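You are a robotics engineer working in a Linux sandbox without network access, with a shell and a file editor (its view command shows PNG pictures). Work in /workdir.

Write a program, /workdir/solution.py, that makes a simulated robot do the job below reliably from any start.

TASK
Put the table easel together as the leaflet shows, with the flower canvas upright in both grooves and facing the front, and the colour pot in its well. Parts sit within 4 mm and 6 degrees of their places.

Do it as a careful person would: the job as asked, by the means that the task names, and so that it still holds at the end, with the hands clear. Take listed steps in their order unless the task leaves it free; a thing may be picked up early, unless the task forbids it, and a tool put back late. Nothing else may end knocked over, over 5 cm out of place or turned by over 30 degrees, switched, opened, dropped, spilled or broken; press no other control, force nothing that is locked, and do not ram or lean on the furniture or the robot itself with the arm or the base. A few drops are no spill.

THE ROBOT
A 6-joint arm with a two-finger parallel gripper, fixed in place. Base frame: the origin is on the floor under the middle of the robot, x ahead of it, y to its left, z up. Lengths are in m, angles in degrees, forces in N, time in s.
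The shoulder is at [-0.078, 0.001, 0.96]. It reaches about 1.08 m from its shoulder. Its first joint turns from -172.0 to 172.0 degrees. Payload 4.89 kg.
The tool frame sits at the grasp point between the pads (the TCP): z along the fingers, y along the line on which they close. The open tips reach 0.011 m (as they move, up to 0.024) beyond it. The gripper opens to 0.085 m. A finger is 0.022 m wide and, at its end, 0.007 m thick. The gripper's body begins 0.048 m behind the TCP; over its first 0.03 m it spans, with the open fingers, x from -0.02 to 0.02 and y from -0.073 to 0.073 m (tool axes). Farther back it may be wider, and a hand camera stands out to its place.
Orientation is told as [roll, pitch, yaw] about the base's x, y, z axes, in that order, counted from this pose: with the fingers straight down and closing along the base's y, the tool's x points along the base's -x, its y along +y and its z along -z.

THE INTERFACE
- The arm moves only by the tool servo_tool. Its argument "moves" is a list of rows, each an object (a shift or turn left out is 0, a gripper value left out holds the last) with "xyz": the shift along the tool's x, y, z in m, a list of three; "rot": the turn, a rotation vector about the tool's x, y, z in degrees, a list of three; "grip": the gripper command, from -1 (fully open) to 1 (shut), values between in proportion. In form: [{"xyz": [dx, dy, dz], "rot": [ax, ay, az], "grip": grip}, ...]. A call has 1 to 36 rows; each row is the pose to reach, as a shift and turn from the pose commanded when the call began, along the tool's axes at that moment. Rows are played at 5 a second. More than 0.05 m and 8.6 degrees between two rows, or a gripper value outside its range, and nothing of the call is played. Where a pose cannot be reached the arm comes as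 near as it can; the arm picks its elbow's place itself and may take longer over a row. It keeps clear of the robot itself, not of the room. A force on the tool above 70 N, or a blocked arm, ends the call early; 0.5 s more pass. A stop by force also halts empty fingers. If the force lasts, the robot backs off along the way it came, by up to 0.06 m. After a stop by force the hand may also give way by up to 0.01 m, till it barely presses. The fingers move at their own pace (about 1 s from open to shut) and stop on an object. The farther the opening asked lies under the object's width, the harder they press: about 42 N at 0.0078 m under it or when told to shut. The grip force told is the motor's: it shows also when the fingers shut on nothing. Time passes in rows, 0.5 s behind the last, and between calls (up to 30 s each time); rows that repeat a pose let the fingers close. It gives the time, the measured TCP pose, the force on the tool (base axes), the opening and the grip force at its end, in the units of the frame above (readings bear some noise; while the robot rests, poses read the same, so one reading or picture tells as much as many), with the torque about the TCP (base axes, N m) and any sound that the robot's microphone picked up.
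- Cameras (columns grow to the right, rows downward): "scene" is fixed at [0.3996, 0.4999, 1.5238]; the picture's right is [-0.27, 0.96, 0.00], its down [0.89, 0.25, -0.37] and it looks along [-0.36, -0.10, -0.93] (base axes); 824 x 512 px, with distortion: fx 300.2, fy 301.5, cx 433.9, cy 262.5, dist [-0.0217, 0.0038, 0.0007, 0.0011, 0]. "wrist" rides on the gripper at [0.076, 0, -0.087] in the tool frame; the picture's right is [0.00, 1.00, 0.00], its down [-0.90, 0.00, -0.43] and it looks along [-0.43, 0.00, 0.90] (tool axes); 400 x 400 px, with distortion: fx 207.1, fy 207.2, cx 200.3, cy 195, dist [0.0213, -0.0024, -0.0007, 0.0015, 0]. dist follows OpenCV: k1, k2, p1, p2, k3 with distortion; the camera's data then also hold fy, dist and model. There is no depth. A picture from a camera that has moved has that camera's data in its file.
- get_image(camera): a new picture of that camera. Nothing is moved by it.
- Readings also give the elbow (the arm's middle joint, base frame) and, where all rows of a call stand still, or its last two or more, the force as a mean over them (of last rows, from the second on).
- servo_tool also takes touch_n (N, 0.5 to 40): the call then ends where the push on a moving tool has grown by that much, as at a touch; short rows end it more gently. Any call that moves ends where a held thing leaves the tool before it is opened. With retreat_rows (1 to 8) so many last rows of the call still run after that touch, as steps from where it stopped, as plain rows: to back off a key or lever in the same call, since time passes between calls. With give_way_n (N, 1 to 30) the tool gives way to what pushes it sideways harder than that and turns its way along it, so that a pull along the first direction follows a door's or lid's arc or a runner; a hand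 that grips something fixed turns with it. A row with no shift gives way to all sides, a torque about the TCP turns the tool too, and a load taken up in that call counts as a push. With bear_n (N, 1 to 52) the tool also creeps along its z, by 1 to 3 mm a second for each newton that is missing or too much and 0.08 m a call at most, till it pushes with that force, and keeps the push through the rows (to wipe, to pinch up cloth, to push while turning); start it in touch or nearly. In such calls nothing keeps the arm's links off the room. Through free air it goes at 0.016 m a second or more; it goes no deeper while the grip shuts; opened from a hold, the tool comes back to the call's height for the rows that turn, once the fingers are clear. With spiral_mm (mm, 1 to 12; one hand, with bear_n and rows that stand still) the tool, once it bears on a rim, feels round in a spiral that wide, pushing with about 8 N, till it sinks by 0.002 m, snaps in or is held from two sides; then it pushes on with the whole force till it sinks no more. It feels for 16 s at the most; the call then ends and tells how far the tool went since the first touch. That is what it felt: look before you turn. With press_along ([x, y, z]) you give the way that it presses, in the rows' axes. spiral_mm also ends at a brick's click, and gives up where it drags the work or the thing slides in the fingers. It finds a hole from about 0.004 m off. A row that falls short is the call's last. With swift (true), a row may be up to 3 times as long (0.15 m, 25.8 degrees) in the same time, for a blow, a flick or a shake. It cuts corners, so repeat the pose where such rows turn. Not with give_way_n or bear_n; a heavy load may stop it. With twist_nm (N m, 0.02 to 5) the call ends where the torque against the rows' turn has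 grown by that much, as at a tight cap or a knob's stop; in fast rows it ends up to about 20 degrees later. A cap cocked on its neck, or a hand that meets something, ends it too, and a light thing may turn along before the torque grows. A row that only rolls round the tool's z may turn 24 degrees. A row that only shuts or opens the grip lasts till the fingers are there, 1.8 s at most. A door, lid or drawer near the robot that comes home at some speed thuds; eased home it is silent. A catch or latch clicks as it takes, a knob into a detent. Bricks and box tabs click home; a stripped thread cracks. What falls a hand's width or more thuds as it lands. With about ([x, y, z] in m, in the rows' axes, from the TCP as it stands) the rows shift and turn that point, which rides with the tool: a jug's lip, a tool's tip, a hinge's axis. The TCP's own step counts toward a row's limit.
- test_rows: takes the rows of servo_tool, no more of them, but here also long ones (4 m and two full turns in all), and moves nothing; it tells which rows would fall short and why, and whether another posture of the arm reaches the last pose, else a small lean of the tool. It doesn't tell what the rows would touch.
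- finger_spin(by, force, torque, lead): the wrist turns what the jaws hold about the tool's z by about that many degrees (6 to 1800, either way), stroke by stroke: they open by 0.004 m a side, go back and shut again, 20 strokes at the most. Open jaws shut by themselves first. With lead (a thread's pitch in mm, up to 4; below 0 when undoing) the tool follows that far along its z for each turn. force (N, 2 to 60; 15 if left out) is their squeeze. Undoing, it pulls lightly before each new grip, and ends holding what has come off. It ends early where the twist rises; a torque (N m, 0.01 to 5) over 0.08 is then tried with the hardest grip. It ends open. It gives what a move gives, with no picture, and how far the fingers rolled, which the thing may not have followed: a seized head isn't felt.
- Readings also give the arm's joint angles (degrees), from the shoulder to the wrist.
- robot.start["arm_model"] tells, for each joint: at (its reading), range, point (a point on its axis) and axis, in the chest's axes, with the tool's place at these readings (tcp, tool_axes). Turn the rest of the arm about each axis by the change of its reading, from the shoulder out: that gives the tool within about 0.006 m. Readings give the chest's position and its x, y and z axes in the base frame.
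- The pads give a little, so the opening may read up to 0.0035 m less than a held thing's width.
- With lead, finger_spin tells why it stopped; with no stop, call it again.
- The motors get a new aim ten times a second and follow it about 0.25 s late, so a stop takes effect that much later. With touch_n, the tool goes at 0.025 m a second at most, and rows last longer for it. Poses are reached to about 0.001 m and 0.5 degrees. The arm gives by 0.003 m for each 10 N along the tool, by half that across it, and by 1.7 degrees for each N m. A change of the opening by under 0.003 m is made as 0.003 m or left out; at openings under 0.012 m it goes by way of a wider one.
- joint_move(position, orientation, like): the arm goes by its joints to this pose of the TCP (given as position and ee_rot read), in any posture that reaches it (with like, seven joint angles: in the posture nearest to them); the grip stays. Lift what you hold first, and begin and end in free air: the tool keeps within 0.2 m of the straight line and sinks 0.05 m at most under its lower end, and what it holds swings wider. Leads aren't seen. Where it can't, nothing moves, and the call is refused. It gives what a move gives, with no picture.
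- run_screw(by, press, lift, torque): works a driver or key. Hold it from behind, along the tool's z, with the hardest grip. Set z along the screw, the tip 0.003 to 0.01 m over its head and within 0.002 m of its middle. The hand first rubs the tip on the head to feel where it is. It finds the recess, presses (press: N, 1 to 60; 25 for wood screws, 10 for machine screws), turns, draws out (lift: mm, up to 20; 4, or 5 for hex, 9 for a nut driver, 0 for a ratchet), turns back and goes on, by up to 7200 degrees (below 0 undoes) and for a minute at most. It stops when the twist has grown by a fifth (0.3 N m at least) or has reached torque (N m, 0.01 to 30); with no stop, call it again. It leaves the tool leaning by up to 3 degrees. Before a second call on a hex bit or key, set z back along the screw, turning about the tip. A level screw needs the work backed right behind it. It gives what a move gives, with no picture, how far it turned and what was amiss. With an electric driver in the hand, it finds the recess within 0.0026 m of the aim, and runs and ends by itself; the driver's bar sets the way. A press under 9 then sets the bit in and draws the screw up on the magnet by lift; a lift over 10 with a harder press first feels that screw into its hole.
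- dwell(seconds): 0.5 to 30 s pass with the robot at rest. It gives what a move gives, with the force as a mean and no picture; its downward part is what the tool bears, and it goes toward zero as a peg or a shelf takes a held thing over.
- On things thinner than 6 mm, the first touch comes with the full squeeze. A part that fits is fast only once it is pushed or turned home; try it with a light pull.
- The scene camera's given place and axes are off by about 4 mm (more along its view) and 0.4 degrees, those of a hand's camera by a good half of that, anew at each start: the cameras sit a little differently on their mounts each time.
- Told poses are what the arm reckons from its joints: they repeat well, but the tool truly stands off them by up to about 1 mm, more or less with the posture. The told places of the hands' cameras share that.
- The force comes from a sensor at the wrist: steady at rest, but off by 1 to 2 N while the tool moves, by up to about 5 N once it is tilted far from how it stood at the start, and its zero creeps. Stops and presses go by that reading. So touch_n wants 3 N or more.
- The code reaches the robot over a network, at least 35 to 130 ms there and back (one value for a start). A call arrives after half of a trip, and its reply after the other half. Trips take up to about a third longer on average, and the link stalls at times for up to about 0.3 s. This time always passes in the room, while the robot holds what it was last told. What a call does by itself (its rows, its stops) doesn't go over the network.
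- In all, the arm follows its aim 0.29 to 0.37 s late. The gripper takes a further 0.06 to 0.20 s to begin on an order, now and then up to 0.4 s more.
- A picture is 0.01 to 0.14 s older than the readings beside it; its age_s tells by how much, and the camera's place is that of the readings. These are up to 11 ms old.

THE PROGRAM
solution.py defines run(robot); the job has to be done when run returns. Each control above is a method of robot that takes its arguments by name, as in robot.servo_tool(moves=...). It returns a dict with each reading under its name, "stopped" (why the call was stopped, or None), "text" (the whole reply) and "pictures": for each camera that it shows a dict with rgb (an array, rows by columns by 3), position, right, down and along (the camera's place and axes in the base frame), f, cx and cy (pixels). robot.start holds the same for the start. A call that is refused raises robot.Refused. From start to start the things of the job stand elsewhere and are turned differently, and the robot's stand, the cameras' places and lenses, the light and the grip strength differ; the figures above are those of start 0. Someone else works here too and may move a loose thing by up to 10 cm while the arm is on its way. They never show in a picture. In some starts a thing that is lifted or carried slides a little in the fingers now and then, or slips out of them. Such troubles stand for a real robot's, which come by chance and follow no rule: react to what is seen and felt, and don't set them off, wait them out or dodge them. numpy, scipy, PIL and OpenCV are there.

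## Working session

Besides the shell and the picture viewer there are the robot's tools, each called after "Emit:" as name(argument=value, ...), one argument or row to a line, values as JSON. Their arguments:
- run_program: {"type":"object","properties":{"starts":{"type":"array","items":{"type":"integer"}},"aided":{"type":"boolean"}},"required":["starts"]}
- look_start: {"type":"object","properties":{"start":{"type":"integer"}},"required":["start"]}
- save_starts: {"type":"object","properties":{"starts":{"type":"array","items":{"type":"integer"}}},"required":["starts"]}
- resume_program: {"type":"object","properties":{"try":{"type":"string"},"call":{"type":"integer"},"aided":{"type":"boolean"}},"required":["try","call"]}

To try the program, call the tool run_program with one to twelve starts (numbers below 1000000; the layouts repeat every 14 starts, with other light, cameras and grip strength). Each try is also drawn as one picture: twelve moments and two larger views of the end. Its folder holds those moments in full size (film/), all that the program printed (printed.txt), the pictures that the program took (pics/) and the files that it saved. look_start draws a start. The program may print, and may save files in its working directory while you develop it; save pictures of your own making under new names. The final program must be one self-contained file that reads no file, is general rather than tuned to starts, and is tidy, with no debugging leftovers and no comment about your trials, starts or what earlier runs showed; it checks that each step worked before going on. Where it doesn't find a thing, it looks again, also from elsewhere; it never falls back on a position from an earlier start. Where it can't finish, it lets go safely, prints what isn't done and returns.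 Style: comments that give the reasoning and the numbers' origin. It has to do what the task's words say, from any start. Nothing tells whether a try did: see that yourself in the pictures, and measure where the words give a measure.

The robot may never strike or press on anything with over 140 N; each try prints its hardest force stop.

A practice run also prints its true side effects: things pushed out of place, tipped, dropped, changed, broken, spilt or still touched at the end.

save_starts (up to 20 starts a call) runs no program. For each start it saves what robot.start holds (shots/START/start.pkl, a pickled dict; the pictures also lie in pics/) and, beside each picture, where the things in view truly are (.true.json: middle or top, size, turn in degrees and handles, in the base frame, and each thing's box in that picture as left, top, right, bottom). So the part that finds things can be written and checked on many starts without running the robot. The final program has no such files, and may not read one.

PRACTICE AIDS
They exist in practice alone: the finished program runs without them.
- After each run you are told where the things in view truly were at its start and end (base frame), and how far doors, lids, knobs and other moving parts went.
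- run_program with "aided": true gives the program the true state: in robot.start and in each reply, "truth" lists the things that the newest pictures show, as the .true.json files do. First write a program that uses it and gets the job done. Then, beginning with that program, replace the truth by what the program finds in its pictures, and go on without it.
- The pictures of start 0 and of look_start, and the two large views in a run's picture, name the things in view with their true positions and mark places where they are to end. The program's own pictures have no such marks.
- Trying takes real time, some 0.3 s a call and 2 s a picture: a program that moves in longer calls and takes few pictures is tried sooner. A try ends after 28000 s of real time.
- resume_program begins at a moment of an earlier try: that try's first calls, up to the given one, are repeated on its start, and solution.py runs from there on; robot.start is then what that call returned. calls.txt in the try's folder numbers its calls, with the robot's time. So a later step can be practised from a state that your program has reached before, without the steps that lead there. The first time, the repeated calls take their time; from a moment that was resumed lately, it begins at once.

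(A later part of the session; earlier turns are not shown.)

```bash
cd /workdir && cat src/h_plan.py src/j_hand.py
```

```text
# ----------------------------------------------------------------------------
# Choosing grasps
# ----------------------------------------------------------------------------

MAX_LEAN = 50        # degrees; further over, the hand's body comes too near the table
STANDOFF = 55 * MM   # the fingers come in and leave along their own axis for this far

Hold = collections.namedtuple("Hold", "cost grasp tool opening")
Transfer = collections.namedtuple("Transfer", "cost take put")


class Planner:
    def __init__(self, room):
        self.room = room

    def leeway(self, part, tool, grasp, opening, rise):
        """The hand's least clearance while it comes in open, and while it carries the part `rise` upward."""
        room, least = self.room, np.inf
        stations = [(tool @ shift(z=-back), opening) for back in np.linspace(0, STANDOFF, 4)]
        stations += [(shift(z=up) @ stations[-1][0], opening) for up in (0.03, 0.06, 0.09) if lean(tool) > 5]
        stations += [(shift(z=up) @ tool, grasp.width) for up in np.linspace(0, rise, 2 + int(rise / 0.03))]
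        for station, width in stations:
            points = apply(station, hand(width)[1].skin)
            if room.floor_gap(points) < FLOOR_MARGIN or not room.reachable(station):
                return 0.0
            least = min(least, room.gap(points, part))
            if least < 1 * MM:
                break
        return least

    def hold(self, part, grasp, pose, rise, spare, limit=np.inf, symmetries=None):
        """The best way to have the hand in this grasp with the part at this pose, or None."""
        options = []
        for symmetry in symmetries or part.symmetries:
            tool = pose @ symmetry @ grasp.tool
            # Only a fallen part is worth having one finger much lower than the other.
            posture = lean(tool) < MAX_LEAN and (abs(tool[2, 1]) < 0.45 or part.upset) and self.room.arm.posture(tool)
            if posture:
                # Upright is best, with the tips level, the wrist's roll near its middle and the elbow well bent.
                cost = ((lean(tool) / 25) ** 2 + 8 * abs(tool[2, 1]) + (posture.roll / 150) ** 2
                        + 2 * ramp(posture.elbow, 35, 14))
                # If the part is still where a like hold has been tried, that one may well fail again.
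                cost += 2.5 * sum(apart(tool, earlier) < 20 * MM and np.abs(tool - earlier).max() < 0.5
                                  for earlier in part.tried)
                options += [(cost + 0.7 * k, tool, min(grasp.width + extra, FULL_OPENING))
                            for k, extra in enumerate(spare)]
        best = None
        for cost, tool, opening in sorted(options, key=lambda option: option[0]):
            if cost >= limit:
                break
            leeway = self.leeway(part, tool, grasp, opening, rise)
            # The camera has to see how the part sits in the fingers.
            sight = self.room.in_sight(apply(tool, self.room.arm.mount[:3, 3]), apply(pose, part.shape.core), part)
            cost += 5 * ramp(leeway, 7 * MM, 1 * MM) + 15 * ramp(sight, 0.7, 0.3)
            if leeway >= 1 * MM and cost < limit:
                best, limit = Hold(cost, grasp, tool, opening), cost
        return best

    def take(self, part, grasp, pose, limit=np.inf):
        return self.hold(part, grasp, pose, 40 * MM, SPARE_TO_TAKE, limit)

    def put(self, part, grasp, pose, rise, limit=np.inf):
        return self.hold(part, grasp, pose, rise + 15 * MM, SPARE_TO_PUT, limit)

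    def direct(self, part, start, limit=np.inf):
        """The best transfer from the start straight to the part's seat, once its turn has come, or None."""
        best, seat = None, self.room.place(part)

        def least_cost(grasp):
            return grasp.cost + (lean(seat @ grasp.tool) / 25) ** 2

        with self.room.built_up_to(part):
            for grasp in sorted(part.grasps, key=least_cost):
                hopeful = not grasp.skew and lean(seat @ grasp.tool) < MAX_LEAN and least_cost(grasp) < limit
                take = hopeful and self.take(part, grasp, start, limit - least_cost(grasp))
                put = take and self.put(part, grasp, seat, part.entry, limit - grasp.cost - take.cost)
                if put:
                    limit = grasp.cost + take.cost + put.cost
                    best = Transfer(limit, take, put)
        return best

    def press(self, part):
        """A tool pose in which the shut fingertips, or their lower edge, rest on the knob's top once it is home."""
        top = frame(np.r_[self.room.post_top(part.side)[:2], self.room.place(part)[2, 3] + KNOB_HEIGHT])
        for tilt, edge in ((0, 0), (15, 10 * MM), (30, 10 * MM)):
            hold = self.hold(part, Grasp(0, turn(Y, tilt) @ DOWN @ shift(edge, 0, -fingertip(0)), 0), top, 0.03, [0])
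            if hold:
                return hold.tool
        raise Trouble(f"the {part.name}'s top is out of reach")

    def squaring(self, part):
        """A hold on a knob that sits on its post, with the fingers closing the way that it leans, or None."""
        top = self.room.post_top(part.side)
        leaning = apply(part.pose, part.shape.middle) - top
        upright = frame(np.r_[top[:2], part.pose[2, 3]]) @ turn(Z, np.degrees(np.arctan2(-leaning[0], leaning[1])))
        spins = [turn(Z, half + off) for half in (0, 180) for off in (0, 15, -15)]
        holds = (self.hold(part, grasp, upright, 0, SPARE_TO_TAKE, symmetries=spins)
                 for grasp in sorted(part.grasps, key=lambda grasp: grasp.cost + lean(grasp.tool) / 25))
        return next(filter(None, holds), None)

    def regrip(self, part):
        """The best hold for easing a part that sits on the easel to its place, or None."""
        best, limit, move = None, np.inf, self.room.correction(part, part.pose)
        for grasp in part.grasps:
            hold = not grasp.skew and self.hold(part, grasp, part.pose, 0, SPARE_TO_PUT, limit - grasp.cost)
            if hold and self.leeway(part, move @ hold.tool, grasp, hold.opening, 0) >= 1 * MM:
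                best, limit = hold, grasp.cost + hold.cost
        return best

    def free_places(self, part, rest, near):
        """For each spot in the board's front half, the poses in which the part could rest there with room round it."""
        room, shape = self.room, part.shape
        spots = [room.board @ shift(x, y) for x in np.arange(-0.25, 0.26, 0.05) for y in (-0.05, -0.09, -0.01)]
        wish = 0.8 * near + 0.2 * room.arm.shoulder  # a short way off, toward the robot
        for spot in sorted(spots, key=lambda spot: np.hypot(*(spot[:3, 3] - wish)[:2])):
            poses = [spot @ shift(z=3 * MM) @ turn(Z, yaw) @ shape.resting(rest)
                     for yaw in ([0] if part.round and rest[2] else range(0, 360, 30))]
            yield [pose for pose in poses if room.gap(apply(pose, shape.skin), part) > 25 * MM
                   and (np.abs(apply(inverse(room.board) @ pose, shape.corners)[:, :2]) < (0.32, 0.14)).all()]

    def parkings(self, part, takes, rests):
        """For one rest and free spot after another, the transfers that leave the part there, the best first."""
        for rest in rests if takes else ():
            for poses in self.free_places(part, rest, takes[0].tool[:3, 3]):
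                transfers = []
                for pose in poses:
                    best, limit = None, np.inf
                    for take in takes:
                        # A skewed hand may touch down with its lower finger, while the part is a hair above the board.
                        above = shift(z=abs(take.grasp.skew) / 10 * MM) @ pose
                        put = self.put(part, take.grasp, above, 0, limit - take.grasp.cost - take.cost)
                        if put:
                            limit = take.grasp.cost + take.cost + put.cost
                            best = Transfer(limit, take, put)
                    transfers += [best] * bool(best)
                if transfers:
                    yield sorted(transfers, key=lambda transfer: transfer.cost)

    def stopover(self, part):
        """A transfer to a place from which a second grasp gets the part to its seat, else to a better rest, or None."""
        takes = [take for grasp in part.grasps if (take := self.take(part, grasp, part.pose))]
        takes.sort(key=lambda take: take.grasp.cost + take.cost)
        for rest in part.rests:
            for firsts in itertools.islice(self.parkings(part, takes, [rest]), 6):
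                best, limit = None, np.inf
                for first in firsts:
                    second = self.direct(part, first.put.tool @ inverse(first.put.grasp.tool), limit - first.cost)
                    if second:
                        best, limit = first, first.cost + second.cost
                if best:
                    return best
        return next(self.parkings(part, takes, part.rests[:part.rank(part.pose)]), [None])[0]

    def snatch(self, part):
        """Any hold at all on a knob or the pot, for getting it out of a corner where no grasp fits, or None."""
        level = inverse(part.pose) @ frame(apply(part.pose, part.shape.middle))
        grasps = []
        for yaw in range(0, 360, 15):
            closing = level @ turn(Z, yaw)
            width = np.ptp(part.shape.skin @ closing[:3, 1]) / MM  # widest from edge to edge, which holds least well
            grasps += pinches(width, [(0, 0, 0)], LEANS, (8, 4, 1), (0,), (0, 12, -12), (0, 5, -5), closing, width / 4)
        best, limit = None, np.inf
        for grasp in sorted(grasps, key=lambda grasp: grasp.cost):
            hold = self.hold(part, grasp._replace(rough=True), part.pose, 40 * MM, SPARE_IN_CORNER,
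                             limit - grasp.cost, [np.eye(4)])
            if hold:
                best, limit = hold, grasp.cost + hold.cost
        return best

    def refuge(self, part, take):
        """Where to leave a held part that is not to go to its seat: on a free spot, else where it came from."""
        parkings = next(self.parkings(part, [take], part.rests), None)
        return parkings[0].put.tool if parkings else take.tool


# ----------------------------------------------------------------------------
# Taking, fitting and letting go
# ----------------------------------------------------------------------------

HOVER = 9 * MM   # above the first contact; from there on the part is lowered by feel
FINE = 0.8 * MM  # the arm stops 0.3 s late; with rows this short that adds 3 N to a touch
COARSE = 4 * MM
TOUCH = 3.5      # N; a knob that is pushed on a rim with 8 N tips in the fingers
# A knob's fit takes 14 N or more. Arm and fingers give 0.5 mm a newton: these overtravels press with 30 and 38 N.
OVERTRAVELS = (15 * MM, 19 * MM)
# Sideways offsets to try when a part lands on a rim. The holes catch what is within 1.1 mm of their middle.
POKES = sorted((np.array([i + j % 2 / 2, j * 0.87, 0]) * 1.6 * MM for i in range(-3, 3) for j in range(-2, 3)),
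               key=np.linalg.norm)[:19]
SLIDE_REACH = 20  # px; how far a held part's edges are followed

Outline = collections.namedtuple("Outline", "offsets weight edges")


class Handler:
    def __init__(self, arm, room, lookout):
        self.arm, self.room, self.lookout = arm, room, lookout
        self.held = None     # the part in the fingers
        self.taken = None    # the hold that it was taken with
        self.outline = None  # how it looked between the fingers when it was last measured there
        self.slid = False    # whether it has slid since it was taken

    @property
    def in_hand(self):
        return self.room.load[1]

    def carried(self):
        """The held part's pose in the room."""
        return self.arm.tool @ self.in_hand

    def gripping(self):
        return self.held is not None and self.arm.gap > self.taken.grasp.width - 5 * MM

    def last_look(self, part):
        """Makes sure that nobody has moved the part since it was measured, and returns the shot."""
        finder, shot = self.lookout.finder, self.arm.shoot()
        if not part.seated and finder.showing(part, part.pose, [shot]):
            if finder.judge(part, part.pose, [shot], spread(1, 1)).score < 0.75 * CONVINCING:
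                raise Trouble(f"the {part.name} is no longer where it was")
        return shot

    def grasp(self, part, hold, shots=()):
        """Takes hold of the part. With the shots that it was measured in, it is measured anew on the way in."""
        arm, room, tool = self.arm, self.room, hold.tool
        part.tried.append(tool)
        arm.grip(hold.opening)
        room.travel(tool @ shift(z=-STANDOFF))
        if shots:
            pose = self.lookout.finder.confirm(part, part.pose, shots + [self.last_look(part)]).pose
            mended = pose @ inverse(part.pose) @ tool
            if apart(mended, tool) > 6 * MM or np.abs(mended - tool)[:3, :3].max() > 0.15:  # more than was planned for
                raise Trouble(f"the {part.name} does not lie as it seemed to")
            tool, part.pose = mended, pose
            arm.glide(tool @ shift(z=-STANDOFF), COARSE)
        part.upset = True  # till it has been set down again
        if arm.creep(tool @ shift(z=hold.grasp.graze), 5) and apart(arm.tool, tool) > 2 * MM:
            raise Trouble(f"the fingers met something on their way to the {part.name}")
        self.last_look(part)
        arm.grip(0)
        # In a sound grip the opening reads within 0.5 mm of the width, or 2 mm less with a pad on the ledge's well.
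        # A skewed hand spans the part's edges.
        sound = -2.6 * MM < arm.gap - hold.grasp.width < (7 if hold.grasp.skew else 2.5) * MM
        if not (arm.gap > hold.grasp.width / 2 if hold.grasp.rough else sound):
            arm.grip(hold.opening)
            raise Trouble(f"the fingers did not get the {part.name}")
        # Closing centres the part between the pads, but does not make up for where the hand fell short.
        room.load = (part.shape, frame(apply(inverse(arm.tool), tool[:3, 3]) * [1, 0, 1]) @ inverse(hold.grasp.tool))
        self.held, self.taken, self.slid, part.pose = part, hold._replace(tool=arm.tool), False, None

    def shoot_load(self):
        """A shot of the held part, placed in the tool frame."""
        shot = self.arm.shoot()
        note("truth", err(self.held.shape, shot.tool @ self.in_hand))
        shot.camera, shot.tool, shot.gap = self.arm.mount, np.eye(4), self.taken.grasp.width
        return shot

    def pads(self):
        """The middle of the pads' grip in the tool frame, its z turned about the closing line to point down."""
        down = -self.arm.tool[2, :3]
        return shift(z=fingertip(self.taken.grasp.width) - 8 * MM) @ turn(Y, np.degrees(np.arctan2(down[0], down[2])))

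    def measure_load(self, shot, guess, doubt):
        """Fits the held part, and notes where each of its edges lies in the picture and how clear it is."""
        part = self.held
        sighting = self.lookout.finder.judge(part, guess, [shot], doubt, self.pads(), in_front=True)
        if sighting.score < 0.6 * CONVINCING:
            raise Trouble(f"the {part.name} does not sit in the fingers as it should")
        self.room.load = (part.shape, sighting.pose)
        note("truth2", err(part.shape, self.carried()))
        offsets, clearness = Edges(shot, part.shape, sighting.pose, [], 2).nearest()
        edges = Edges(shot, part.shape, sighting.pose, [], SLIDE_REACH)
        edges.weight *= clearness
        self.outline = Outline(offsets[:, None], edges.weight / edges.support(offsets[:, None]), edges)

    def pick_up(self, part, hold, shots):
        """Grasps the part, measures it between the fingers while it still stands, and lifts it."""
        self.grasp(part, hold, shots)
        # One view tells distance only to 2 mm, so the picture may mend the planned grasp by little.
        aside = 0.3 + abs(self.arm.gap - hold.grasp.width) / MM / 2
        doubt = spread((0.5, aside, 0.5), (0.3 + abs(hold.grasp.skew), 0.5, 0.5))
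        self.measure_load(self.shoot_load(), self.in_hand, doubt)
        self.lift()
        self.check_hold()

    def lift(self):
        """Straight up, till the load is out of whatever it stood in."""
        arm, room = self.arm, self.room
        rise = 25 * MM
        while rise < 0.18 and room.reachable(shift(z=rise + 10 * MM) @ arm.aim):
            if room.gap(apply(shift(z=rise) @ self.carried(), self.held.shape.skin)) > 10 * MM:
                break
            rise += 10 * MM
        if arm.creep(shift(z=rise) @ arm.aim, 10):
            raise Trouble(f"the {self.held.name} did not come up")

    def check_hold(self):
        """Finds out whether the part has slid in the fingers, and if so, how it sits now."""
        part, outline = self.held, self.outline
        if not self.gripping():
            raise Trouble(f"the {part.name} slipped out of the fingers")
        shot = self.shoot_load()
        edges = Edges(shot, part.shape, self.in_hand, [], SLIDE_REACH)
        edges.weight = outline.weight
        # Flat pads leave the part free only to slide between them and to swing about the closing line.
        # It slides mostly along the vertical, which is another way in the hand if the hand has tilted meanwhile.
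        # A post that hangs plumb has no cause to swing, and the camera would hardly see that it had.
        pads, tilted = self.pads(), np.linalg.norm(self.arm.tool[2, :3] - self.taken.tool[2, :3])
        swing = 0.7 if part.shape is POST and angle(self.carried()[:3, 2], Z) < 10 else 5
        doubt = spread((1 + 4 * tilted, 0.3, 6), (0.7 + abs(self.taken.grasp.skew) / 2, swing, 0.7))

        def likeness_after(steps):
            shifts = outline.offsets + outline.edges.jacobian(pads) @ steps.T
            return edges.support(shifts) - 0.01 * ((steps / doubt) ** 2).sum(1)

        slide = best_trial(likeness_after, doubt)
        still, slid = likeness_after(np.array([np.zeros(6), slide]))
        note("hold", "SLID" * int(slid > still + 0.1 or still < 0.45), "%.2f px" % (slid - still), "still %.2f" % still, slide * ([1000] * 3 + [57.3] * 3))
        # A new background alone makes a difference of up to 0.06, a slide of 2 mm mostly one of 0.2 or more.
        if slid > still + 0.1 or still < 0.45:
            guess = pads @ twist(slide) @ inverse(pads) @ self.in_hand
            self.measure_load(shot, guess, doubt * (0.4 if slid > 0.6 else 1))
            self.slid = True

    def release(self, opening):
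        """Opens the fingers and draws them back."""
        self.held.pose = self.carried()
        self.arm.grip(max(opening, self.arm.gap + 6 * MM))
        self.held, self.room.load = None, None
        self.back_off()

    def back_off(self):
        self.arm.creep(self.arm.aim @ shift(z=-STANDOFF), 15, 5 * MM)

    def set_down(self, put):
        """Stands the held part on the board, away from its seat."""
        arm, part, spot = self.arm, self.held, put.tool @ inverse(put.grasp.tool)
        self.room.travel(shift(z=25 * MM) @ spot @ inverse(self.in_hand))
        self.check_hold()
        tool = spot @ inverse(self.in_hand)
        rows = between(arm.aim, shift(z=5 * MM) @ tool, COARSE, 1)
        if not arm.play(rows + between(rows[-1], shift(z=-15 * MM) @ tool, FINE, 1), touch_n=TOUCH):
            raise Trouble(f"the {part.name} did not come down on the board")
        self.release(put.opening)
        part.upset = part.rank(part.pose) > 0  # in any other rest it may roll or topple

    def target(self, part):
        """The part's seat, going by the parts that it rests on as they were measured."""
        room, place = self.room, self.room.place(part)
        if part.shape is POT:
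            return frame(apply(room.part(LEDGE).pose, WELL), place[:3, :3])
        if part.shape in (CANVAS, BAR):
            # The canvas has to line up with the ledge's groove, and the bar's groove with the canvas's top.
            under, top = (room.part(LEDGE), 17 * MM) if part.shape is CANVAS else (room.part(CANVAS), 87 * MM)
            offset = inverse(place) @ under.pose @ shift(z=top)
            return place @ shift(y=offset[1, 3]) @ turn(Z, heading(offset))
        return place

    def way_in(self, part):
        """The part's poses, close together, from the hover to a little below its seat."""
        seat, top = self.target(part), self.room.post_top

        def above(height):
            return shift(z=height) @ seat

        # The posts rock in their sockets: their tops are met where they are, and then drawn upright.
        if part.shape in (LEDGE, BAR):
            # Held askew, the part catches the tops one after the other, however far apart they are.
            askew = turn(Z, np.degrees(np.arctan2(*(top(1) - top(-1))[1::-1]))) @ turn(Y, 2.5)
            drop, mouth = 2 * PITCH * np.sin(np.radians(2.5)), part.shape.rims[0, 2]

            def over(side, depth):
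                return frame(top(side) - depth * Z) @ askew @ shift(-side * PITCH, 0, -mouth)

            legs = [(over(1, -HOVER), FINE), (over(1, 4 * MM), FINE), (over(-1, 4 * MM - drop), FINE),
                    (over(-1, 3 * MM), FINE), (above(part.entry - 22 * MM), 2 * MM), (above(10 * MM), COARSE)]
        elif part.shape is KNOB:
            legs = [(frame(top(part.side) + height * Z, seat[:3, :3]), FINE) for height in (HOVER, -5 * MM)]
            legs.append((above(5 * MM), FINE))
        else:
            legs = [(above(part.entry + HOVER), FINE), (above(max(part.entry - 4 * MM, 6 * MM)), FINE),
                    (above(5 * MM), 2 * MM)]
        legs.append((above(-8 * MM), FINE))
        return [legs[0][0]] + [pose for (a, _), (b, step) in zip(legs, legs[1:]) for pose in line(a, b, step)]

    def spin(self, part, put):
        """Which of the part's look-alike turns the planned hold has it in."""
        return turn(Z, heading(inverse(self.room.place(part)) @ put.tool @ inverse(put.grasp.tool)))

    def carry(self, part, put):
        """Takes the held part to the hover above its seat."""
        hover = self.way_in(part)[0] @ self.spin(part, put)
        self.room.travel(shift(z=10 * MM) @ hover @ inverse(self.in_hand))
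        self.check_hold()
        self.arm.creep(hover @ inverse(self.in_hand), TOUCH, 2 * MM)

    def insert(self, part, put):
        """Lowers the held part into its seat by feel. Where it lands on a rim, it tries a little to the side."""
        arm = self.arm
        way = [pose @ self.spin(part, put) for pose in self.way_in(part)]

        def descend(poke, touch):
            """Returns how far above its seat the part came to rest."""
            level = self.carried()[2, 3]
            rows = [frame(poke) @ pose @ inverse(self.in_hand) for pose in way if pose[2, 3] < level + FINE / 2]
            if rows:
                arm.play(between(arm.aim, rows[0], FINE, 1) + rows[1:], touch_n=touch)
            if not self.gripping():
                raise Trouble(f"the {part.name} slipped out of the fingers")
            note("poke", poke * 1000, "height", (self.carried()[2, 3] - self.target(part)[2, 3]) * 1000)
            return self.carried()[2, 3] - self.target(part)[2, 3]

        # How far below the rim a part must get to count as in. A knob goes on freely for only 4 mm and then sticks.
        depth = {KNOB: 2.2 * MM, POST: 18 * MM}.get(part.shape, part.entry - 3 * MM)
        across = self.room.foot.pose[:3, 1]
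        pokes = [y * MM * across for y in (0, 1, -1, 2, -2, 3, -3)] if part.shape is CANVAS else list(POKES)
        rim, landings = part.entry, []
        if self.slid and part.shape is KNOB:
            # The picture tells the slide to 2 mm only, so the post's top is gauged by a touch beside the hole.
            rim = descend(4 * MM * arm.tool[:3, 1], TOUCH)
            arm.glide(shift(z=5 * MM) @ arm.aim)
        if part.shape is POST and angle((self.taken.tool @ self.in_hand)[:3, 2], Z) > 10:
            # The pictures hardly tell how far a post that was taken lying sticks out. A touch before its socket does.
            arm.glide(shift(z=10 * MM) @ arm.aim)
            longer = descend(-18 * MM * across, TOUCH) - rim
            arm.glide(shift(z=HOVER) @ arm.aim)
            # What was wrong in its length may have been put down to a swing: a quarter of a degree for each mm.
            self.measure_load(self.shoot_load(), self.in_hand @ shift(z=-longer),
                              spread(0.3, (0.7, 0.3 + abs(longer) / MM / 4, 0.3)))
            # Hanging 3 degrees askew it sticks this far in, and would lift the foot. Once let go, it slides home.
            depth = 10 * MM
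        while pokes:
            poke = pokes.pop(0)
            height = descend(poke, TOUCH)
            if height < -6 * MM:
                raise Trouble(f"the {part.name} met nothing at its seat")
            if height < rim - depth:
                if part.shape is KNOB:
                    descend(poke, 7)
                self.release(put.opening)
                part.seated = True
                return
            if height - 1 * MM > rim:
                # The part hangs lower in the fingers than it seemed, so an earlier landing may have been the seat.
                rim = height - 1 * MM
                pokes = [earlier for level, earlier in landings if level < rim - depth][:1] + pokes
            landings.append((height, poke))
            # Far enough up to leave the groove or the well, in case the part was in it after all.
            arm.glide(shift(z=(5 * MM if part.shape in (LEDGE, BAR) else max(rim - height, 0) + 8 * MM)) @ arm.aim)
            self.check_hold()
        raise Trouble(f"the {part.name} would not go into its seat")

    def press_home(self, home):
        """Presses a knob down from its top, as it would slide in the fingers before it is home."""
        arm = self.arm
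        arm.grip(0)
        self.room.travel(shift(z=22 * MM) @ home)
        for overtravel in OVERTRAVELS + (None,):
            touched = arm.creep(shift(z=-5 * MM) @ home, TOUCH, 1.5 * MM)
            height = arm.tool[2, 3] - home[2, 3]
            note("pressed", height * 1000, touched)
            if not touched or height < 2 * MM or overtravel is None:
                break
            # The arm sags outward under the load. Coming back along the same line takes the knob back with it.
            bottom = shift(z=-overtravel) @ home
            arm.play(between(arm.aim, bottom, 2 * MM, 1) + [bottom] * 3
                     + between(bottom, shift(z=height + 2 * MM) @ home, COARSE, 1), touch_n=40)
        arm.glide(shift(z=35 * MM) @ home, 10 * MM)

    def square_up(self, hold):
        """Shuts the flat pads on a cocked knob, which sets it upright on its post."""
        self.arm.grip(hold.opening)
        self.room.travel(hold.tool @ shift(z=-STANDOFF))
        if not self.arm.creep(hold.tool, 5):
            self.arm.grip(0)
            self.arm.grip(hold.opening)
        self.back_off()

    def straighten(self, part, hold):
        """Grips a part that sits off its place on the easel, and eases it there."""
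        move = self.room.correction(part, part.pose)
        self.grasp(part, hold)
        self.arm.creep(move @ hold.tool, 6, FINE)
        self.release(hold.opening)

    def bring_down(self, refuge):
        """Takes a part that may sit anyhow in the fingers over the refuge, and lowers it till it rests on something."""
        arm, room = self.arm, self.room
        with contextlib.suppress(Trouble):
            self.lift()
            room.travel(shift(z=(55 if self.held.shape is POST else 30) * MM) @ refuge, touch_n=6)
        if self.laden():
            height = room.body(arm.aim)[:, 2].min() - room.board[2, 3]
            arm.creep(shift(z=-height - 20 * MM) @ arm.aim, TOUCH, 1.2 * MM)

    def laden(self):
        """Whether the part is still in the fingers in any way; one that has slid may hang by some other edge."""
        if self.held is not None:
            self.arm.grip(0)
        return self.held is not None and self.arm.gap > 3 * MM

    def let_go(self):
        """Empties the hand and draws it clear."""
        if self.laden():
            self.release(self.taken.opening)
        else:
            self.held, self.room.load = None, None
            if self.room.clearance(self.arm.aim) < TRAVEL_MARGIN:
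                self.back_off()
```

```bash
cd /workdir && cat src/i_look.py src/k_job.py src/g_room.py
```

```text
# ----------------------------------------------------------------------------
# Looking about with the hand camera
# ----------------------------------------------------------------------------

# Views of the whole table, as (x, y, bearing) in the board's frame. Later sweeps look into what the first one hides.
SWEEPS = [[(-0.27, 0.02, 90), (0, 0.02, 90), (0.24, 0.02, 90)],
          [(0.3, 0.08, 30), (0.05, 0.12, 0), (-0.1, 0.12, 180), (-0.35, 0.08, 150)],
          [(-0.45, 0.1, 90), (-0.15, 0.15, -90), (0.1, 0.15, -90), (0.4, -0.05, 0)]]
# Views all round the foot, as (distance, bearing, slant). They tell a shifted camera from a turned one.
CALIBRATION_VIEWS = [(0.17, 90, 0), (0.2, 0, 15), (0.33, -90, 0), (0.17, -90, -15), (0.2, 180, 0), (0.25, 90, 30)]
PAINTED = 0.06  # strokes cover 0.1 to 0.3 of the canvas's front; stray edges make up 0.03 of its back at most


class OutOfView(Trouble):
    """The hand camera can't be brought to bear on a place."""


class Lookout:
    """Keeps the room's model true to what the cameras show."""

    def __init__(self, arm, room):
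        self.arm, self.room = arm, room
        self.finder = None

    def look(self, target, distance, bearing, slant=0, part=None):
        """A shot of the target; with a part, from where little hides that part. The bearing counts on the board."""
        room = self.room
        tools = list(itertools.islice(room.viewpoints(target, distance, heading(room.board) + bearing, slant),
                                      40 if part else 3))
        if part:
            points = apply(part.pose, part.shape.core)
            tools.sort(key=lambda tool: -min(0.8, room.in_sight(apply(tool, self.arm.mount[:3, 3]), points, part)))
        for tool in tools[:3]:
            if room.route(self.arm.aim, tool, tight=10 * MM):
                room.travel(tool)
                if self.arm.gap < FULL_OPENING - 3 * MM:  # open fingers hide the least
                    self.arm.grip(FULL_OPENING)
                return self.arm.shoot()
        raise OutOfView("found no place to look from")

    def survey(self, sweep):
        return [self.look(apply(self.room.board, [x, y, 0]), 0.42, bearing) for x, y, bearing in sweep]

    def first_glances(self):
        """Shots that might show the board: from where the arm stands, then from higher up and to either side."""
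        arm = self.arm
        shots = [arm.scene(), arm.shoot()]
        yield shots
        high = shift(z=0.15) @ arm.aim
        for swing in (0, -30, -60, 30, 60):
            tool = frame(arm.shoulder) @ turn(Z, swing) @ frame(-arm.shoulder) @ high
            if arm.posture(tool) and not arm.glide(tool):
                shots += [arm.scene(), arm.shoot()]
                yield shots

    def find_board(self):
        """Measures the board, and returns the shots that show it."""
        room = self.room
        for shots in self.first_glances():
            for _ in range(2):
                score, room.board = guess_board(shots)
                if score < 0.35:
                    break
                # Till the kit has been found, the hand keeps above its tallest part.
                room.fixtures = {Shape([slab(400, -200, 200, 0, 190)], spacing=500): room.board}
                shots = self.survey(SWEEPS[0])
                room.board, agreement = fit(BOARD, guess_board(shots)[1], shots, spread((8, 8, 4), (0.1, 0.1, 2)))
                note("board", score, np.array(agreement) * 100)
                if np.mean(agreement) > 0.6:
                    room.set_board(room.board)
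                    self.finder = Finder(room, board_colour(shots, room.board))
                    return shots
        raise Trouble("the work board is not to be seen")

    def search_table(self, part, shots):
        return self.finder.search(part, shots, apply(self.room.board, [0, 0.05, 0]), 0.6, 0.28)

    def take_stock(self):
        """Finds the board and the parts, and calibrates the hand camera on the foot."""
        room, arm, foot = self.room, self.arm, self.room.foot
        overview = self.find_board()
        for shots in itertools.chain([overview], map(self.survey, SWEEPS[1:])):
            if foot.pose is None:
                score, pose = self.finder.find_foot(room.board @ FOOT_ON_BOARD, shots)
                foot.pose = pose if score > CONVINCING else None
            for part in room.parts:
                found = part.pose is None and self.search_table(part, shots)
                if found:
                    part.pose = found[0].pose
            if all(part.pose is not None for part in [foot] + room.parts):
                break
        if foot.pose is None:
            raise Trouble("the easel's foot is not to be found")
        shots = overview + [self.look(apply(foot.pose, 36 * MM * Z), *view) for view in CALIBRATION_VIEWS]
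        arm.mount, foot.pose = calibrate(shots, arm.mount, FOOT, foot.pose, room.things(foot))
        note("calibrated", untwist(inverse(arm.told_mount) @ arm.mount) * 1000, err(FOOT, foot.pose))
        level = shift(z=foot.pose[2, 3] - room.board[2, 3]) @ room.board
        room.set_board(fit(BOARD, level, overview, spread((4, 4, 0.1), (0.05, 0.05, 0.5)))[0])
        note("board", untwist(room.board) * 1000)
        self.refresh(overview)

    def refresh(self, shots, *without):
        """Follows up the loose parts that ought to show in the shots."""
        for part in self.room.parts:
            if part.pose is not None and not part.seated and part not in without:
                clear = self.finder.showing(part, part.pose, shots, 0.8)
                found = clear and self.nearby(part, clear)
                if found:
                    part.pose = found.pose

    def nearby(self, part, shots):
        """A sighting of the part where it was last seen, or else not far from there, or None."""
        # The search is made in any case, as a knob that was taken end for end from afar is convincing too.
        reach = NEARBY + part.shape.radius
        found = self.finder.search(part, shots, apply(part.pose, part.shape.middle), reach, reach)
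        best = self.finder.truest(part, [self.finder.confirm(part, part.pose, shots)] + found, shots)
        return best and self.finder.centre_lengthwise(part, best, shots)

    def leads(self, part):
        """Places where the part may be: where it was last seen, then wherever new surveys show its like."""
        if part.pose is not None:
            yield part.pose
        for sweep in SWEEPS:
            shots = self.survey(sweep)
            self.refresh(shots, part)
            poses = [sighting.pose for sighting in self.search_table(part, shots)]
            yield from poses[:1] + [pose for pose in poses if apart(pose, poses[0]) > NEARBY][:1]

    def locate(self, part):
        """Measures a loose part from two sides, an upset one from four, and returns these shots."""
        swings = (-130, -40, 40, 130) if part.upset else (-40, 40)
        for part.pose in self.leads(part):
            for _ in range(2):
                middle = apply(part.pose, part.shape.middle)
                bearing = np.degrees(np.arctan2(*(middle - self.arm.shoulder)[1::-1])) - heading(self.room.board)
                shots = []
                for swing in swings:
                    with contextlib.suppress(OutOfView):
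                        shots.append(self.look(middle, 0.18 + part.shape.radius, bearing + swing, 15, part))
                sighting = self.nearby(part, shots) if len(shots) > 1 else None
                if sighting is None:
                    break
                part.pose = sighting.pose
                if np.linalg.norm(apply(part.pose, part.shape.middle) - middle) < 30 * MM:
                    self.refresh(shots, part)
                    return shots
        part.pose, part.upset = None, True
        raise Trouble(f"the {part.name} is not to be found")

    def flowers_show(self, pose, shots):
        """Whether the shots show the flowers on the front of a canvas at this pose."""
        return self.finder.painted(pose, shots) > PAINTED

    def face_canvas(self, shots):
        """Settles which side of the canvas is its front, by the paint on it."""
        canvas = self.room.part(CANVAS)
        for flip in (None, 0, 180):
            if flip is not None:
                bearing = heading(canvas.pose) + flip + 90 - heading(self.room.board)
                shots = shots + [self.look(apply(canvas.pose, CANVAS.middle), 0.22, bearing, 30)]
            sides = [canvas.pose, canvas.pose @ turn(Z, 180)]
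            paint = [self.finder.painted(pose, shots) for pose in sides]
            note("paint", paint)
            if max(paint) > PAINTED:
                canvas.pose = sides[np.argmax(paint)]
                return
        raise Trouble("the canvas shows no flowers on either side")

    def measure_seated(self, part, shots):
        """Fits a part that has been set on the easel, allowing for the play that it has there."""
        room, place = self.room, self.room.place(part)
        if part.shape is POST:
            # It rocks about the middle of its socket. Half of its last lean is expected, so that errors can't add up.
            pivot = upended(place @ shift(z=SOCKET_DEPTH / 2), part.pose[:3, 2] + Z)
            return self.finder.judge(part, pivot @ shift(z=-SOCKET_DEPTH / 2), shots,
                                     spread((0.3, 0.3, 0.7), (1, 1, 0.01)), pivot)
        guess = upended(shift(z=place[2, 3] - part.pose[2, 3]) @ part.pose, Z)
        doubt = spread((2, 1.5, 3), (3, 3, 0.01) if part.round else (0.5, 0.5, 1.5))  # round parts may sit cocked
        if part.shape is CANVAS and room.part(BAR).seated:
            doubt = spread((0.7, 0.7, 0.2), 0.3)  # it is shut in, and only its side edges show
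        return self.finder.judge(part, guess, shots, doubt, frame(apply(guess, part.shape.middle), place[:3, :3]))

    def sight_easel(self, near, shots):
        """Sightings of the foot and of each part on it, with the easel taken to stand near this pose."""
        room, foot = self.room, self.room.foot
        room.move_easel(near)
        sighting = self.finder.judge(foot, near, shots, spread((2, 2, 0.05), (0.01, 0.01, 0.7)))
        room.move_easel(sighting.pose)
        return {foot: sighting} | {part: self.measure_seated(part, shots) for part in room.parts if part.seated}

    def measure_easel(self, shots):
        """Sightings of the foot and of each part on it, also if the easel has been pushed."""
        foot = self.room.foot
        sightings = self.sight_easel(foot.pose, shots)
        if sightings[foot].score < 1.3 * CONVINCING:  # some way off, half of its edges would still agree
            pushed = self.sight_easel(self.finder.find_foot(foot.pose, shots).pose, shots)
            sightings = max(sightings, pushed, key=lambda found: sum(seen.score for seen in found.values()))
            self.room.move_easel(sightings[foot].pose)
        return sightings

    def inspect(self):
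        """Measures the easel from two sides. A part that three such looks don't show there counts as loose again."""
        room, foot = self.room, self.room.foot
        unseen = [foot] + [part for part in room.parts if part.seated]
        for bearings in ((55, 125), (35, 145), (75, 105)):
            facing = heading(inverse(room.board) @ foot.pose)
            shots = [self.look(apply(foot.pose, 0.11 * Z), 0.26, facing + bearing, 45) for bearing in bearings]
            for part, seen in self.measure_easel(shots).items():
                if part.shape is CANVAS and not room.part(BAR).seated and not self.flowers_show(seen.pose, shots):
                    continue  # once the bar is on, it could no longer be turned round
                if part in unseen and seen.score > (0.8 if part is foot else 0.6) * CONVINCING:
                    part.pose = seen.pose
                    unseen.remove(part)
                    note("misfit", part.name, "%.2f" % room.misfit(part), (inverse(room.place(part)) @ part.pose @ frame(part.shape.middle))[:3, 3] * 1000 - part.shape.middle * 1000)
            if not unseen:
                return shots
        if foot in unseen:
            raise Trouble("the easel is no longer to be seen")
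        for part in unseen:
            part.pose, part.seated = None, False
        return shots


# ----------------------------------------------------------------------------
# The job
# ----------------------------------------------------------------------------

MOUNTINGS = 6    # attempts at each part
STOPOVERS = 4    # in one attempt; a part that lies upside down takes two
CORRECTIONS = 2  # for each part that sits off its place
GOOD_FIT = 0.65  # of the task's tolerance; the rest is kept for what the measuring may be off by


class Job:
    def __init__(self, robot):
        self.arm = Arm(robot)
        self.room = Room(self.arm)
        self.lookout = Lookout(self.arm, self.room)
        self.planner = Planner(self.room)
        self.handler = Handler(self.arm, self.room, self.lookout)

    def mount(self, part):
        """Takes the part to its seat, by way of free spots on the board if one grasp can't do it."""
        handler = self.handler
        for _ in range(STOPOVERS + 1):
            shots = self.lookout.locate(part)
            if part.shape is CANVAS:
                self.lookout.face_canvas(shots)
            if self.room.entered(part, part.pose):
                part.seated = True
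                self.correct(part)  # what has merely fallen in may not be home
                return
            if transfer := self.planner.direct(part, part.pose):
                note("direct", transfer.cost, lean(transfer.take.tool), lean(transfer.put.tool))
                handler.pick_up(part, transfer.take, shots)
                handler.carry(part, transfer.put)
                handler.insert(part, transfer.put)
                if part.shape is KNOB:
                    handler.press_home(self.planner.press(part))
                return
            if transfer := self.planner.stopover(part):
                note("stopover", transfer.cost, lean(transfer.take.tool), lean(transfer.put.tool), transfer.take.grasp.skew)
                handler.pick_up(part, transfer.take, shots)
                handler.set_down(transfer.put)
            elif part.shape in (KNOB, POT) and (hold := self.planner.snatch(part)):
                note("snatch", hold.cost, lean(hold.tool), hold.grasp.width, hold.opening, hold.grasp.skew)
                handler.grasp(part, hold)
                handler.bring_down(self.planner.refuge(part, hold))
                handler.let_go()
            else:
                break
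        raise Trouble(f"no grasp gets the {part.name} to its seat")

    def correct(self, part):
        if part.shape is KNOB and part.pose[2, 3] - self.room.place(part)[2, 3] > 2 * MM:
            hold = self.planner.squaring(part)  # pressing would only jam a knob that sits cocked
            if hold:
                self.handler.square_up(hold)
            self.handler.press_home(self.planner.press(part))
            return
        hold = self.planner.regrip(part)
        if hold is None:
            raise Trouble(f"the {part.name} sits off its place, where the fingers can't get at it")
        self.handler.straighten(part, hold)

    def steps(self):
        """What to do next, as (action, part): the leaflet's order, with each part put right before the next."""
        room, tried = self.room, collections.Counter()
        while True:
            todo = [(self.correct, part) if part.seated else (self.mount, part) for part in room.parts
                    if not part.seated or (room.misfit(part) > GOOD_FIT and tried[self.correct, part] < CORRECTIONS)]
            if not todo or tried[todo[0]] == MOUNTINGS:
                return
            tried[todo[0]] += 1
            yield todo[0]

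    def attempt(self, action, *arguments):
        """The action's result; after trouble None, with the hand empty and clear."""
        try:
            return action(*arguments)
        except Trouble as trouble:
            print(f"Trouble: {trouble}.")
        handler = self.handler
        # What is on its way in is let go there. Hanging askew, it would pull the posts out with it.
        if handler.laden() and not self.room.entered(handler.held, handler.carried()):
            handler.bring_down(self.planner.refuge(handler.held, handler.taken))
        handler.let_go()
        return None

    def assemble(self):
        """Does the job as far as it goes, and returns the last shots of the easel."""
        self.lookout.take_stock()
        for action, part in self.steps():
            note("=====", action.__name__, part.name, part.side)
            self.attempt(action, part)
            if part.pose is None:  # if it has fallen on the easel unseen, it spoils the measuring
                self.attempt(self.lookout.locate, part)
            shots = self.attempt(self.lookout.inspect) or self.lookout.inspect()
        return shots

    def shortfalls(self, shots):
        """What the last look at the easel shows to be undone."""
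        room = self.room
        missing = [part.name for part in room.parts if not part.seated]
        if missing:
            yield f"the easel lacks its {', '.join(missing)}"
        for part in room.parts:
            if part.seated and room.misfit(part) > 1:
                yield f"the {part.name} sits off its place"
        canvas = room.part(CANVAS)
        if canvas.seated and shots and not self.lookout.flowers_show(canvas.pose, shots):
            yield "the flowers don't face the front"

    def run(self):
        shots = []
        try:
            shots = self.assemble()
        except Trouble as trouble:
            print(f"Giving up: {trouble}.")
        undone = list(self.shortfalls(shots))
        print(f"Not done: {'; '.join(undone)}." if undone else "The easel is together.")


def run(robot):
    Job(robot).run()


# ----------------------------------------------------------------------------
# What stands where, and how the hand gets round it
# ----------------------------------------------------------------------------

TRAVEL_MARGIN = 18 * MM  # kept free round the hand and its load on the way, as the arm rounds corners
FLOOR_MARGIN = 1.5 * MM  # fingertips may come this near to the board or the table
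LINK_RADIUS = 55 * MM    # the wrist's housings and the forearm


class Room:
    def __init__(self, arm):
        self.arm = arm
        self.board = None
        self.fixtures = {}  # shape: pose
        self.foot = Part("foot", FOOT, "beech", [Z], 1, [], np.eye(4), 0)
        self.parts = make_kit()
        self.load = None  # what the hand carries: (shape, pose in the tool frame)

    def set_board(self, board):
        self.board = board
        self.fixtures = {POST_STAND: board @ POST_STAND_ON_BOARD, CANVAS_STAND: board @ CANVAS_STAND_ON_BOARD}

    def part(self, shape, side=0):
        return next(part for part in self.parts if part.shape is shape and part.side == side)

    def place(self, part):
        """Where the part belongs on the finished easel."""
        return self.foot.pose @ part.seat

    def move_easel(self, pose):
        """Puts the foot at this pose, with all that sits on it."""
        move = pose @ inverse(self.foot.pose)
        for part in [self.foot] + [part for part in self.parts if part.seated]:
            part.pose = move @ part.pose

    def post_top(self, side):
        return apply(self.part(POST, side).pose, POST_LENGTH * Z)

    def correction(self, part, pose):
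        """The least move that takes the part from this pose to its place."""
        place, step = self.place(part), 1e-3 if part.round else 360 / part.spins
        return place @ turn(Z, step * round(heading(inverse(place) @ pose) / step)) @ inverse(pose)

    def misfit(self, part):
        """How far a part is off its place, as a share of the 4 mm and 6 degrees that the task allows."""
        move, middle = self.correction(part, part.pose), apply(part.pose, part.shape.middle)
        turned = np.degrees(np.linalg.norm(untwist(move)[3:]))
        return max(np.linalg.norm(apply(move, middle) - middle) / (4 * MM), turned / 6)

    def entered(self, part, pose):
        """Whether the part would be in its seat or on the way in at this pose."""
        move, middle = self.correction(part, pose), apply(pose, part.shape.middle)
        way = apply(move, middle) - middle
        return (np.hypot(*way[:2]) < 8 * MM and -way[2] < part.entry - 1 * MM
                and np.linalg.norm(untwist(move)[3:]) < np.radians(15))

    @contextlib.contextmanager
    def built_up_to(self, part):
        """The room as it will be when this part's turn has come."""
        earlier = {other: other.pose for other in self.parts[:self.parts.index(part)] if not other.seated}
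        for other in earlier:
            other.pose = self.place(other)
        try:
            yield
        finally:
            for other, pose in earlier.items():
                other.pose = pose

    def things(self, *without):
        """The fixtures and the parts whose places are known, as (shape, pose)."""
        parts = [part for part in [self.foot] + self.parts if part.pose is not None and part not in without]
        return [(BACKGROUND, self.board), *self.fixtures.items()] + [(part.shape, part.pose) for part in parts]

    def over_table(self, points):
        """Which points lie over the stretch of the table on which a part may be."""
        local = apply(inverse(self.board), points) * [1, 1, 0] + 30 * MM * Z  # what is above the tub is out too
        return (BACKGROUND.distance(local) > -10 * MM) & (local[..., 1] > TABLE.boxes[0, 1, 0])

    def floor_gap(self, points):
        local = apply(inverse(self.board), points)
        return np.minimum(BOARD.distance(local), TABLE.distance(local)).min()

    def gap(self, points, *without):
        """The least distance from the points to anything but the floor, up to 0.1 m."""
        least = 0.1
        for shape, pose in self.things(*without):
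            local = apply(inverse(pose), points)
            local = local[((local - shape.middle) ** 2).sum(1) < (shape.radius + max(least, 0)) ** 2]
            if len(local):
                least = min(least, shape.distance(local).min())
        return least

    def in_sight(self, eye, points, *without):
        """The share of the points that nothing hides from the eye."""
        hidden = [shape.hides(apply(inverse(pose), points), apply(inverse(pose), eye), -0.7 * MM)
                  for shape, pose in self.things(*without)]
        return 1 - np.any(hidden, axis=0).mean()

    def reachable(self, tool):
        """The posture for this tool pose, if there is one that keeps the wrist off everything."""
        posture = self.arm.posture(tool)
        if posture is None or min(self.gap(posture.links), self.floor_gap(posture.links)) < LINK_RADIUS + 10 * MM:
            return None
        return posture

    def body(self, tool, opening=None):
        """Points all over the hand and its load."""
        points = hand(opening or self.arm.gap)[1].skin
        if self.load is not None:
            points = np.vstack([points, apply(self.load[1], self.load[0].skin)])
        return apply(tool, points)

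    def clearance(self, tool, opening=None):
        points = self.body(tool, opening)
        return min(self.gap(points), self.floor_gap(points))

    def raised(self, tool, height):
        """The tool lifted to the height, and drawn in toward the shoulder as far as the reach demands."""
        if height <= tool[2, 3]:
            return tool
        inward = unit((self.arm.shoulder - tool[:3, 3]) * [1, 1, 0])
        for pull in np.arange(0, 0.16, 0.01):
            lifted = frame((height - tool[2, 3]) * Z + pull * inward) @ tool
            if self.arm.posture(lifted):
                return lifted
        return shift(z=height - tool[2, 3]) @ tool

    def route(self, start, end, lowest=None, tight=1 * MM):
        """Rows from start to end over the lowest arch that is free, or None.

        The straight way down to the end needs only the tight margin, as does the way up from the start.
        """
        postures = [self.arm.posture(start), self.arm.posture(end)]
        # The wrist can't roll right round, which decides the way that the hand turns.
        yaw_change = None if None in postures else np.diff([p.base - p.roll for p in postures])[0]
        near_start = min(1 * MM, self.clearance(start) - 1 * MM)
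        step = 30 * MM if self.load else 45 * MM
        lowest = lowest or min(start[2, 3], end[2, 3])
        for height in np.arange(lowest, self.board[2, 3] + 0.48, 0.02):
            up, over = self.raised(start, height), self.raised(end, height)
            middle = between(up, over, step, 7.5, yaw_change)
            short = apart(start, end) < 40 * MM and len(middle) < 4
            margin = min([TRAVEL_MARGIN] + [self.clearance(tool) for tool in (start, end) if short])
            legs = [(middle, margin - 2 * MM)]
            legs = [(between(start, up, step, 7.5), near_start)] * (up is not start) + legs
            legs += [(between(over, end, step, 7.5), tight)] * (over is not end)
            # An arm that starts in an awkward posture is allowed the rows that lead out of it.
            postured = itertools.dropwhile(lambda tool: not (postures[0] or self.arm.posture(tool)),
                                           (tool for rows, _ in legs for tool in rows))
            if all(map(self.reachable, postured)) and all(self.clearance(tool) >= margin
                                                          for rows, margin in legs for tool in rows):
                # A repeated row at each corner lets the lagging arm catch up.
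                return [tool for rows, _ in legs for tool in rows + rows[-1:]]
        return None

    def travel(self, tool, **options):
        # On longer ways the load passes over a thing as tall as the pot, should someone have put one there.
        here = self.arm.aim
        sag = here[2, 3] - self.body(here)[:, 2].min()
        lowest = max(min(here[2, 3], tool[2, 3]), self.board[2, 3] + 50 * MM + sag)
        rows = self.route(here, tool, lowest if apart(here, tool) > 60 * MM else None)
        if rows is None:
            raise Trouble("found no free way for the hand")
        stopped = self.arm.play(rows, **options)
        if stopped:
            raise Trouble(stopped)

    def viewpoints(self, target, distance, yaw, slant):
        """Free tool poses that show the target just beyond the fingertips, those most like the wish first.

        The yaw is the bearing of the view.
        """
        # The part of the picture that the fingers leave free lies 13 degrees off the tool's axis.
        spot = self.arm.mount[:3, 3] + turn(Y, -13)[:3, 2] * distance
        changes = itertools.product(range(-180, 180, 15), (-15, 0, 15, 30, 45), (0, 0.05, 0.1))
        for swing, tilt, back in sorted(changes, key=lambda c: abs(c[0]) / 3 + abs(c[1] - slant) + 400 * c[2]):
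            tool = frame(target) @ turn(Z, yaw + swing) @ turn(Y, -tilt) @ DOWN @ frame(-spot - back * Z)
            if self.reachable(tool) and self.clearance(tool, FULL_OPENING) > TRAVEL_MARGIN + 10 * MM:
                yield tool
```

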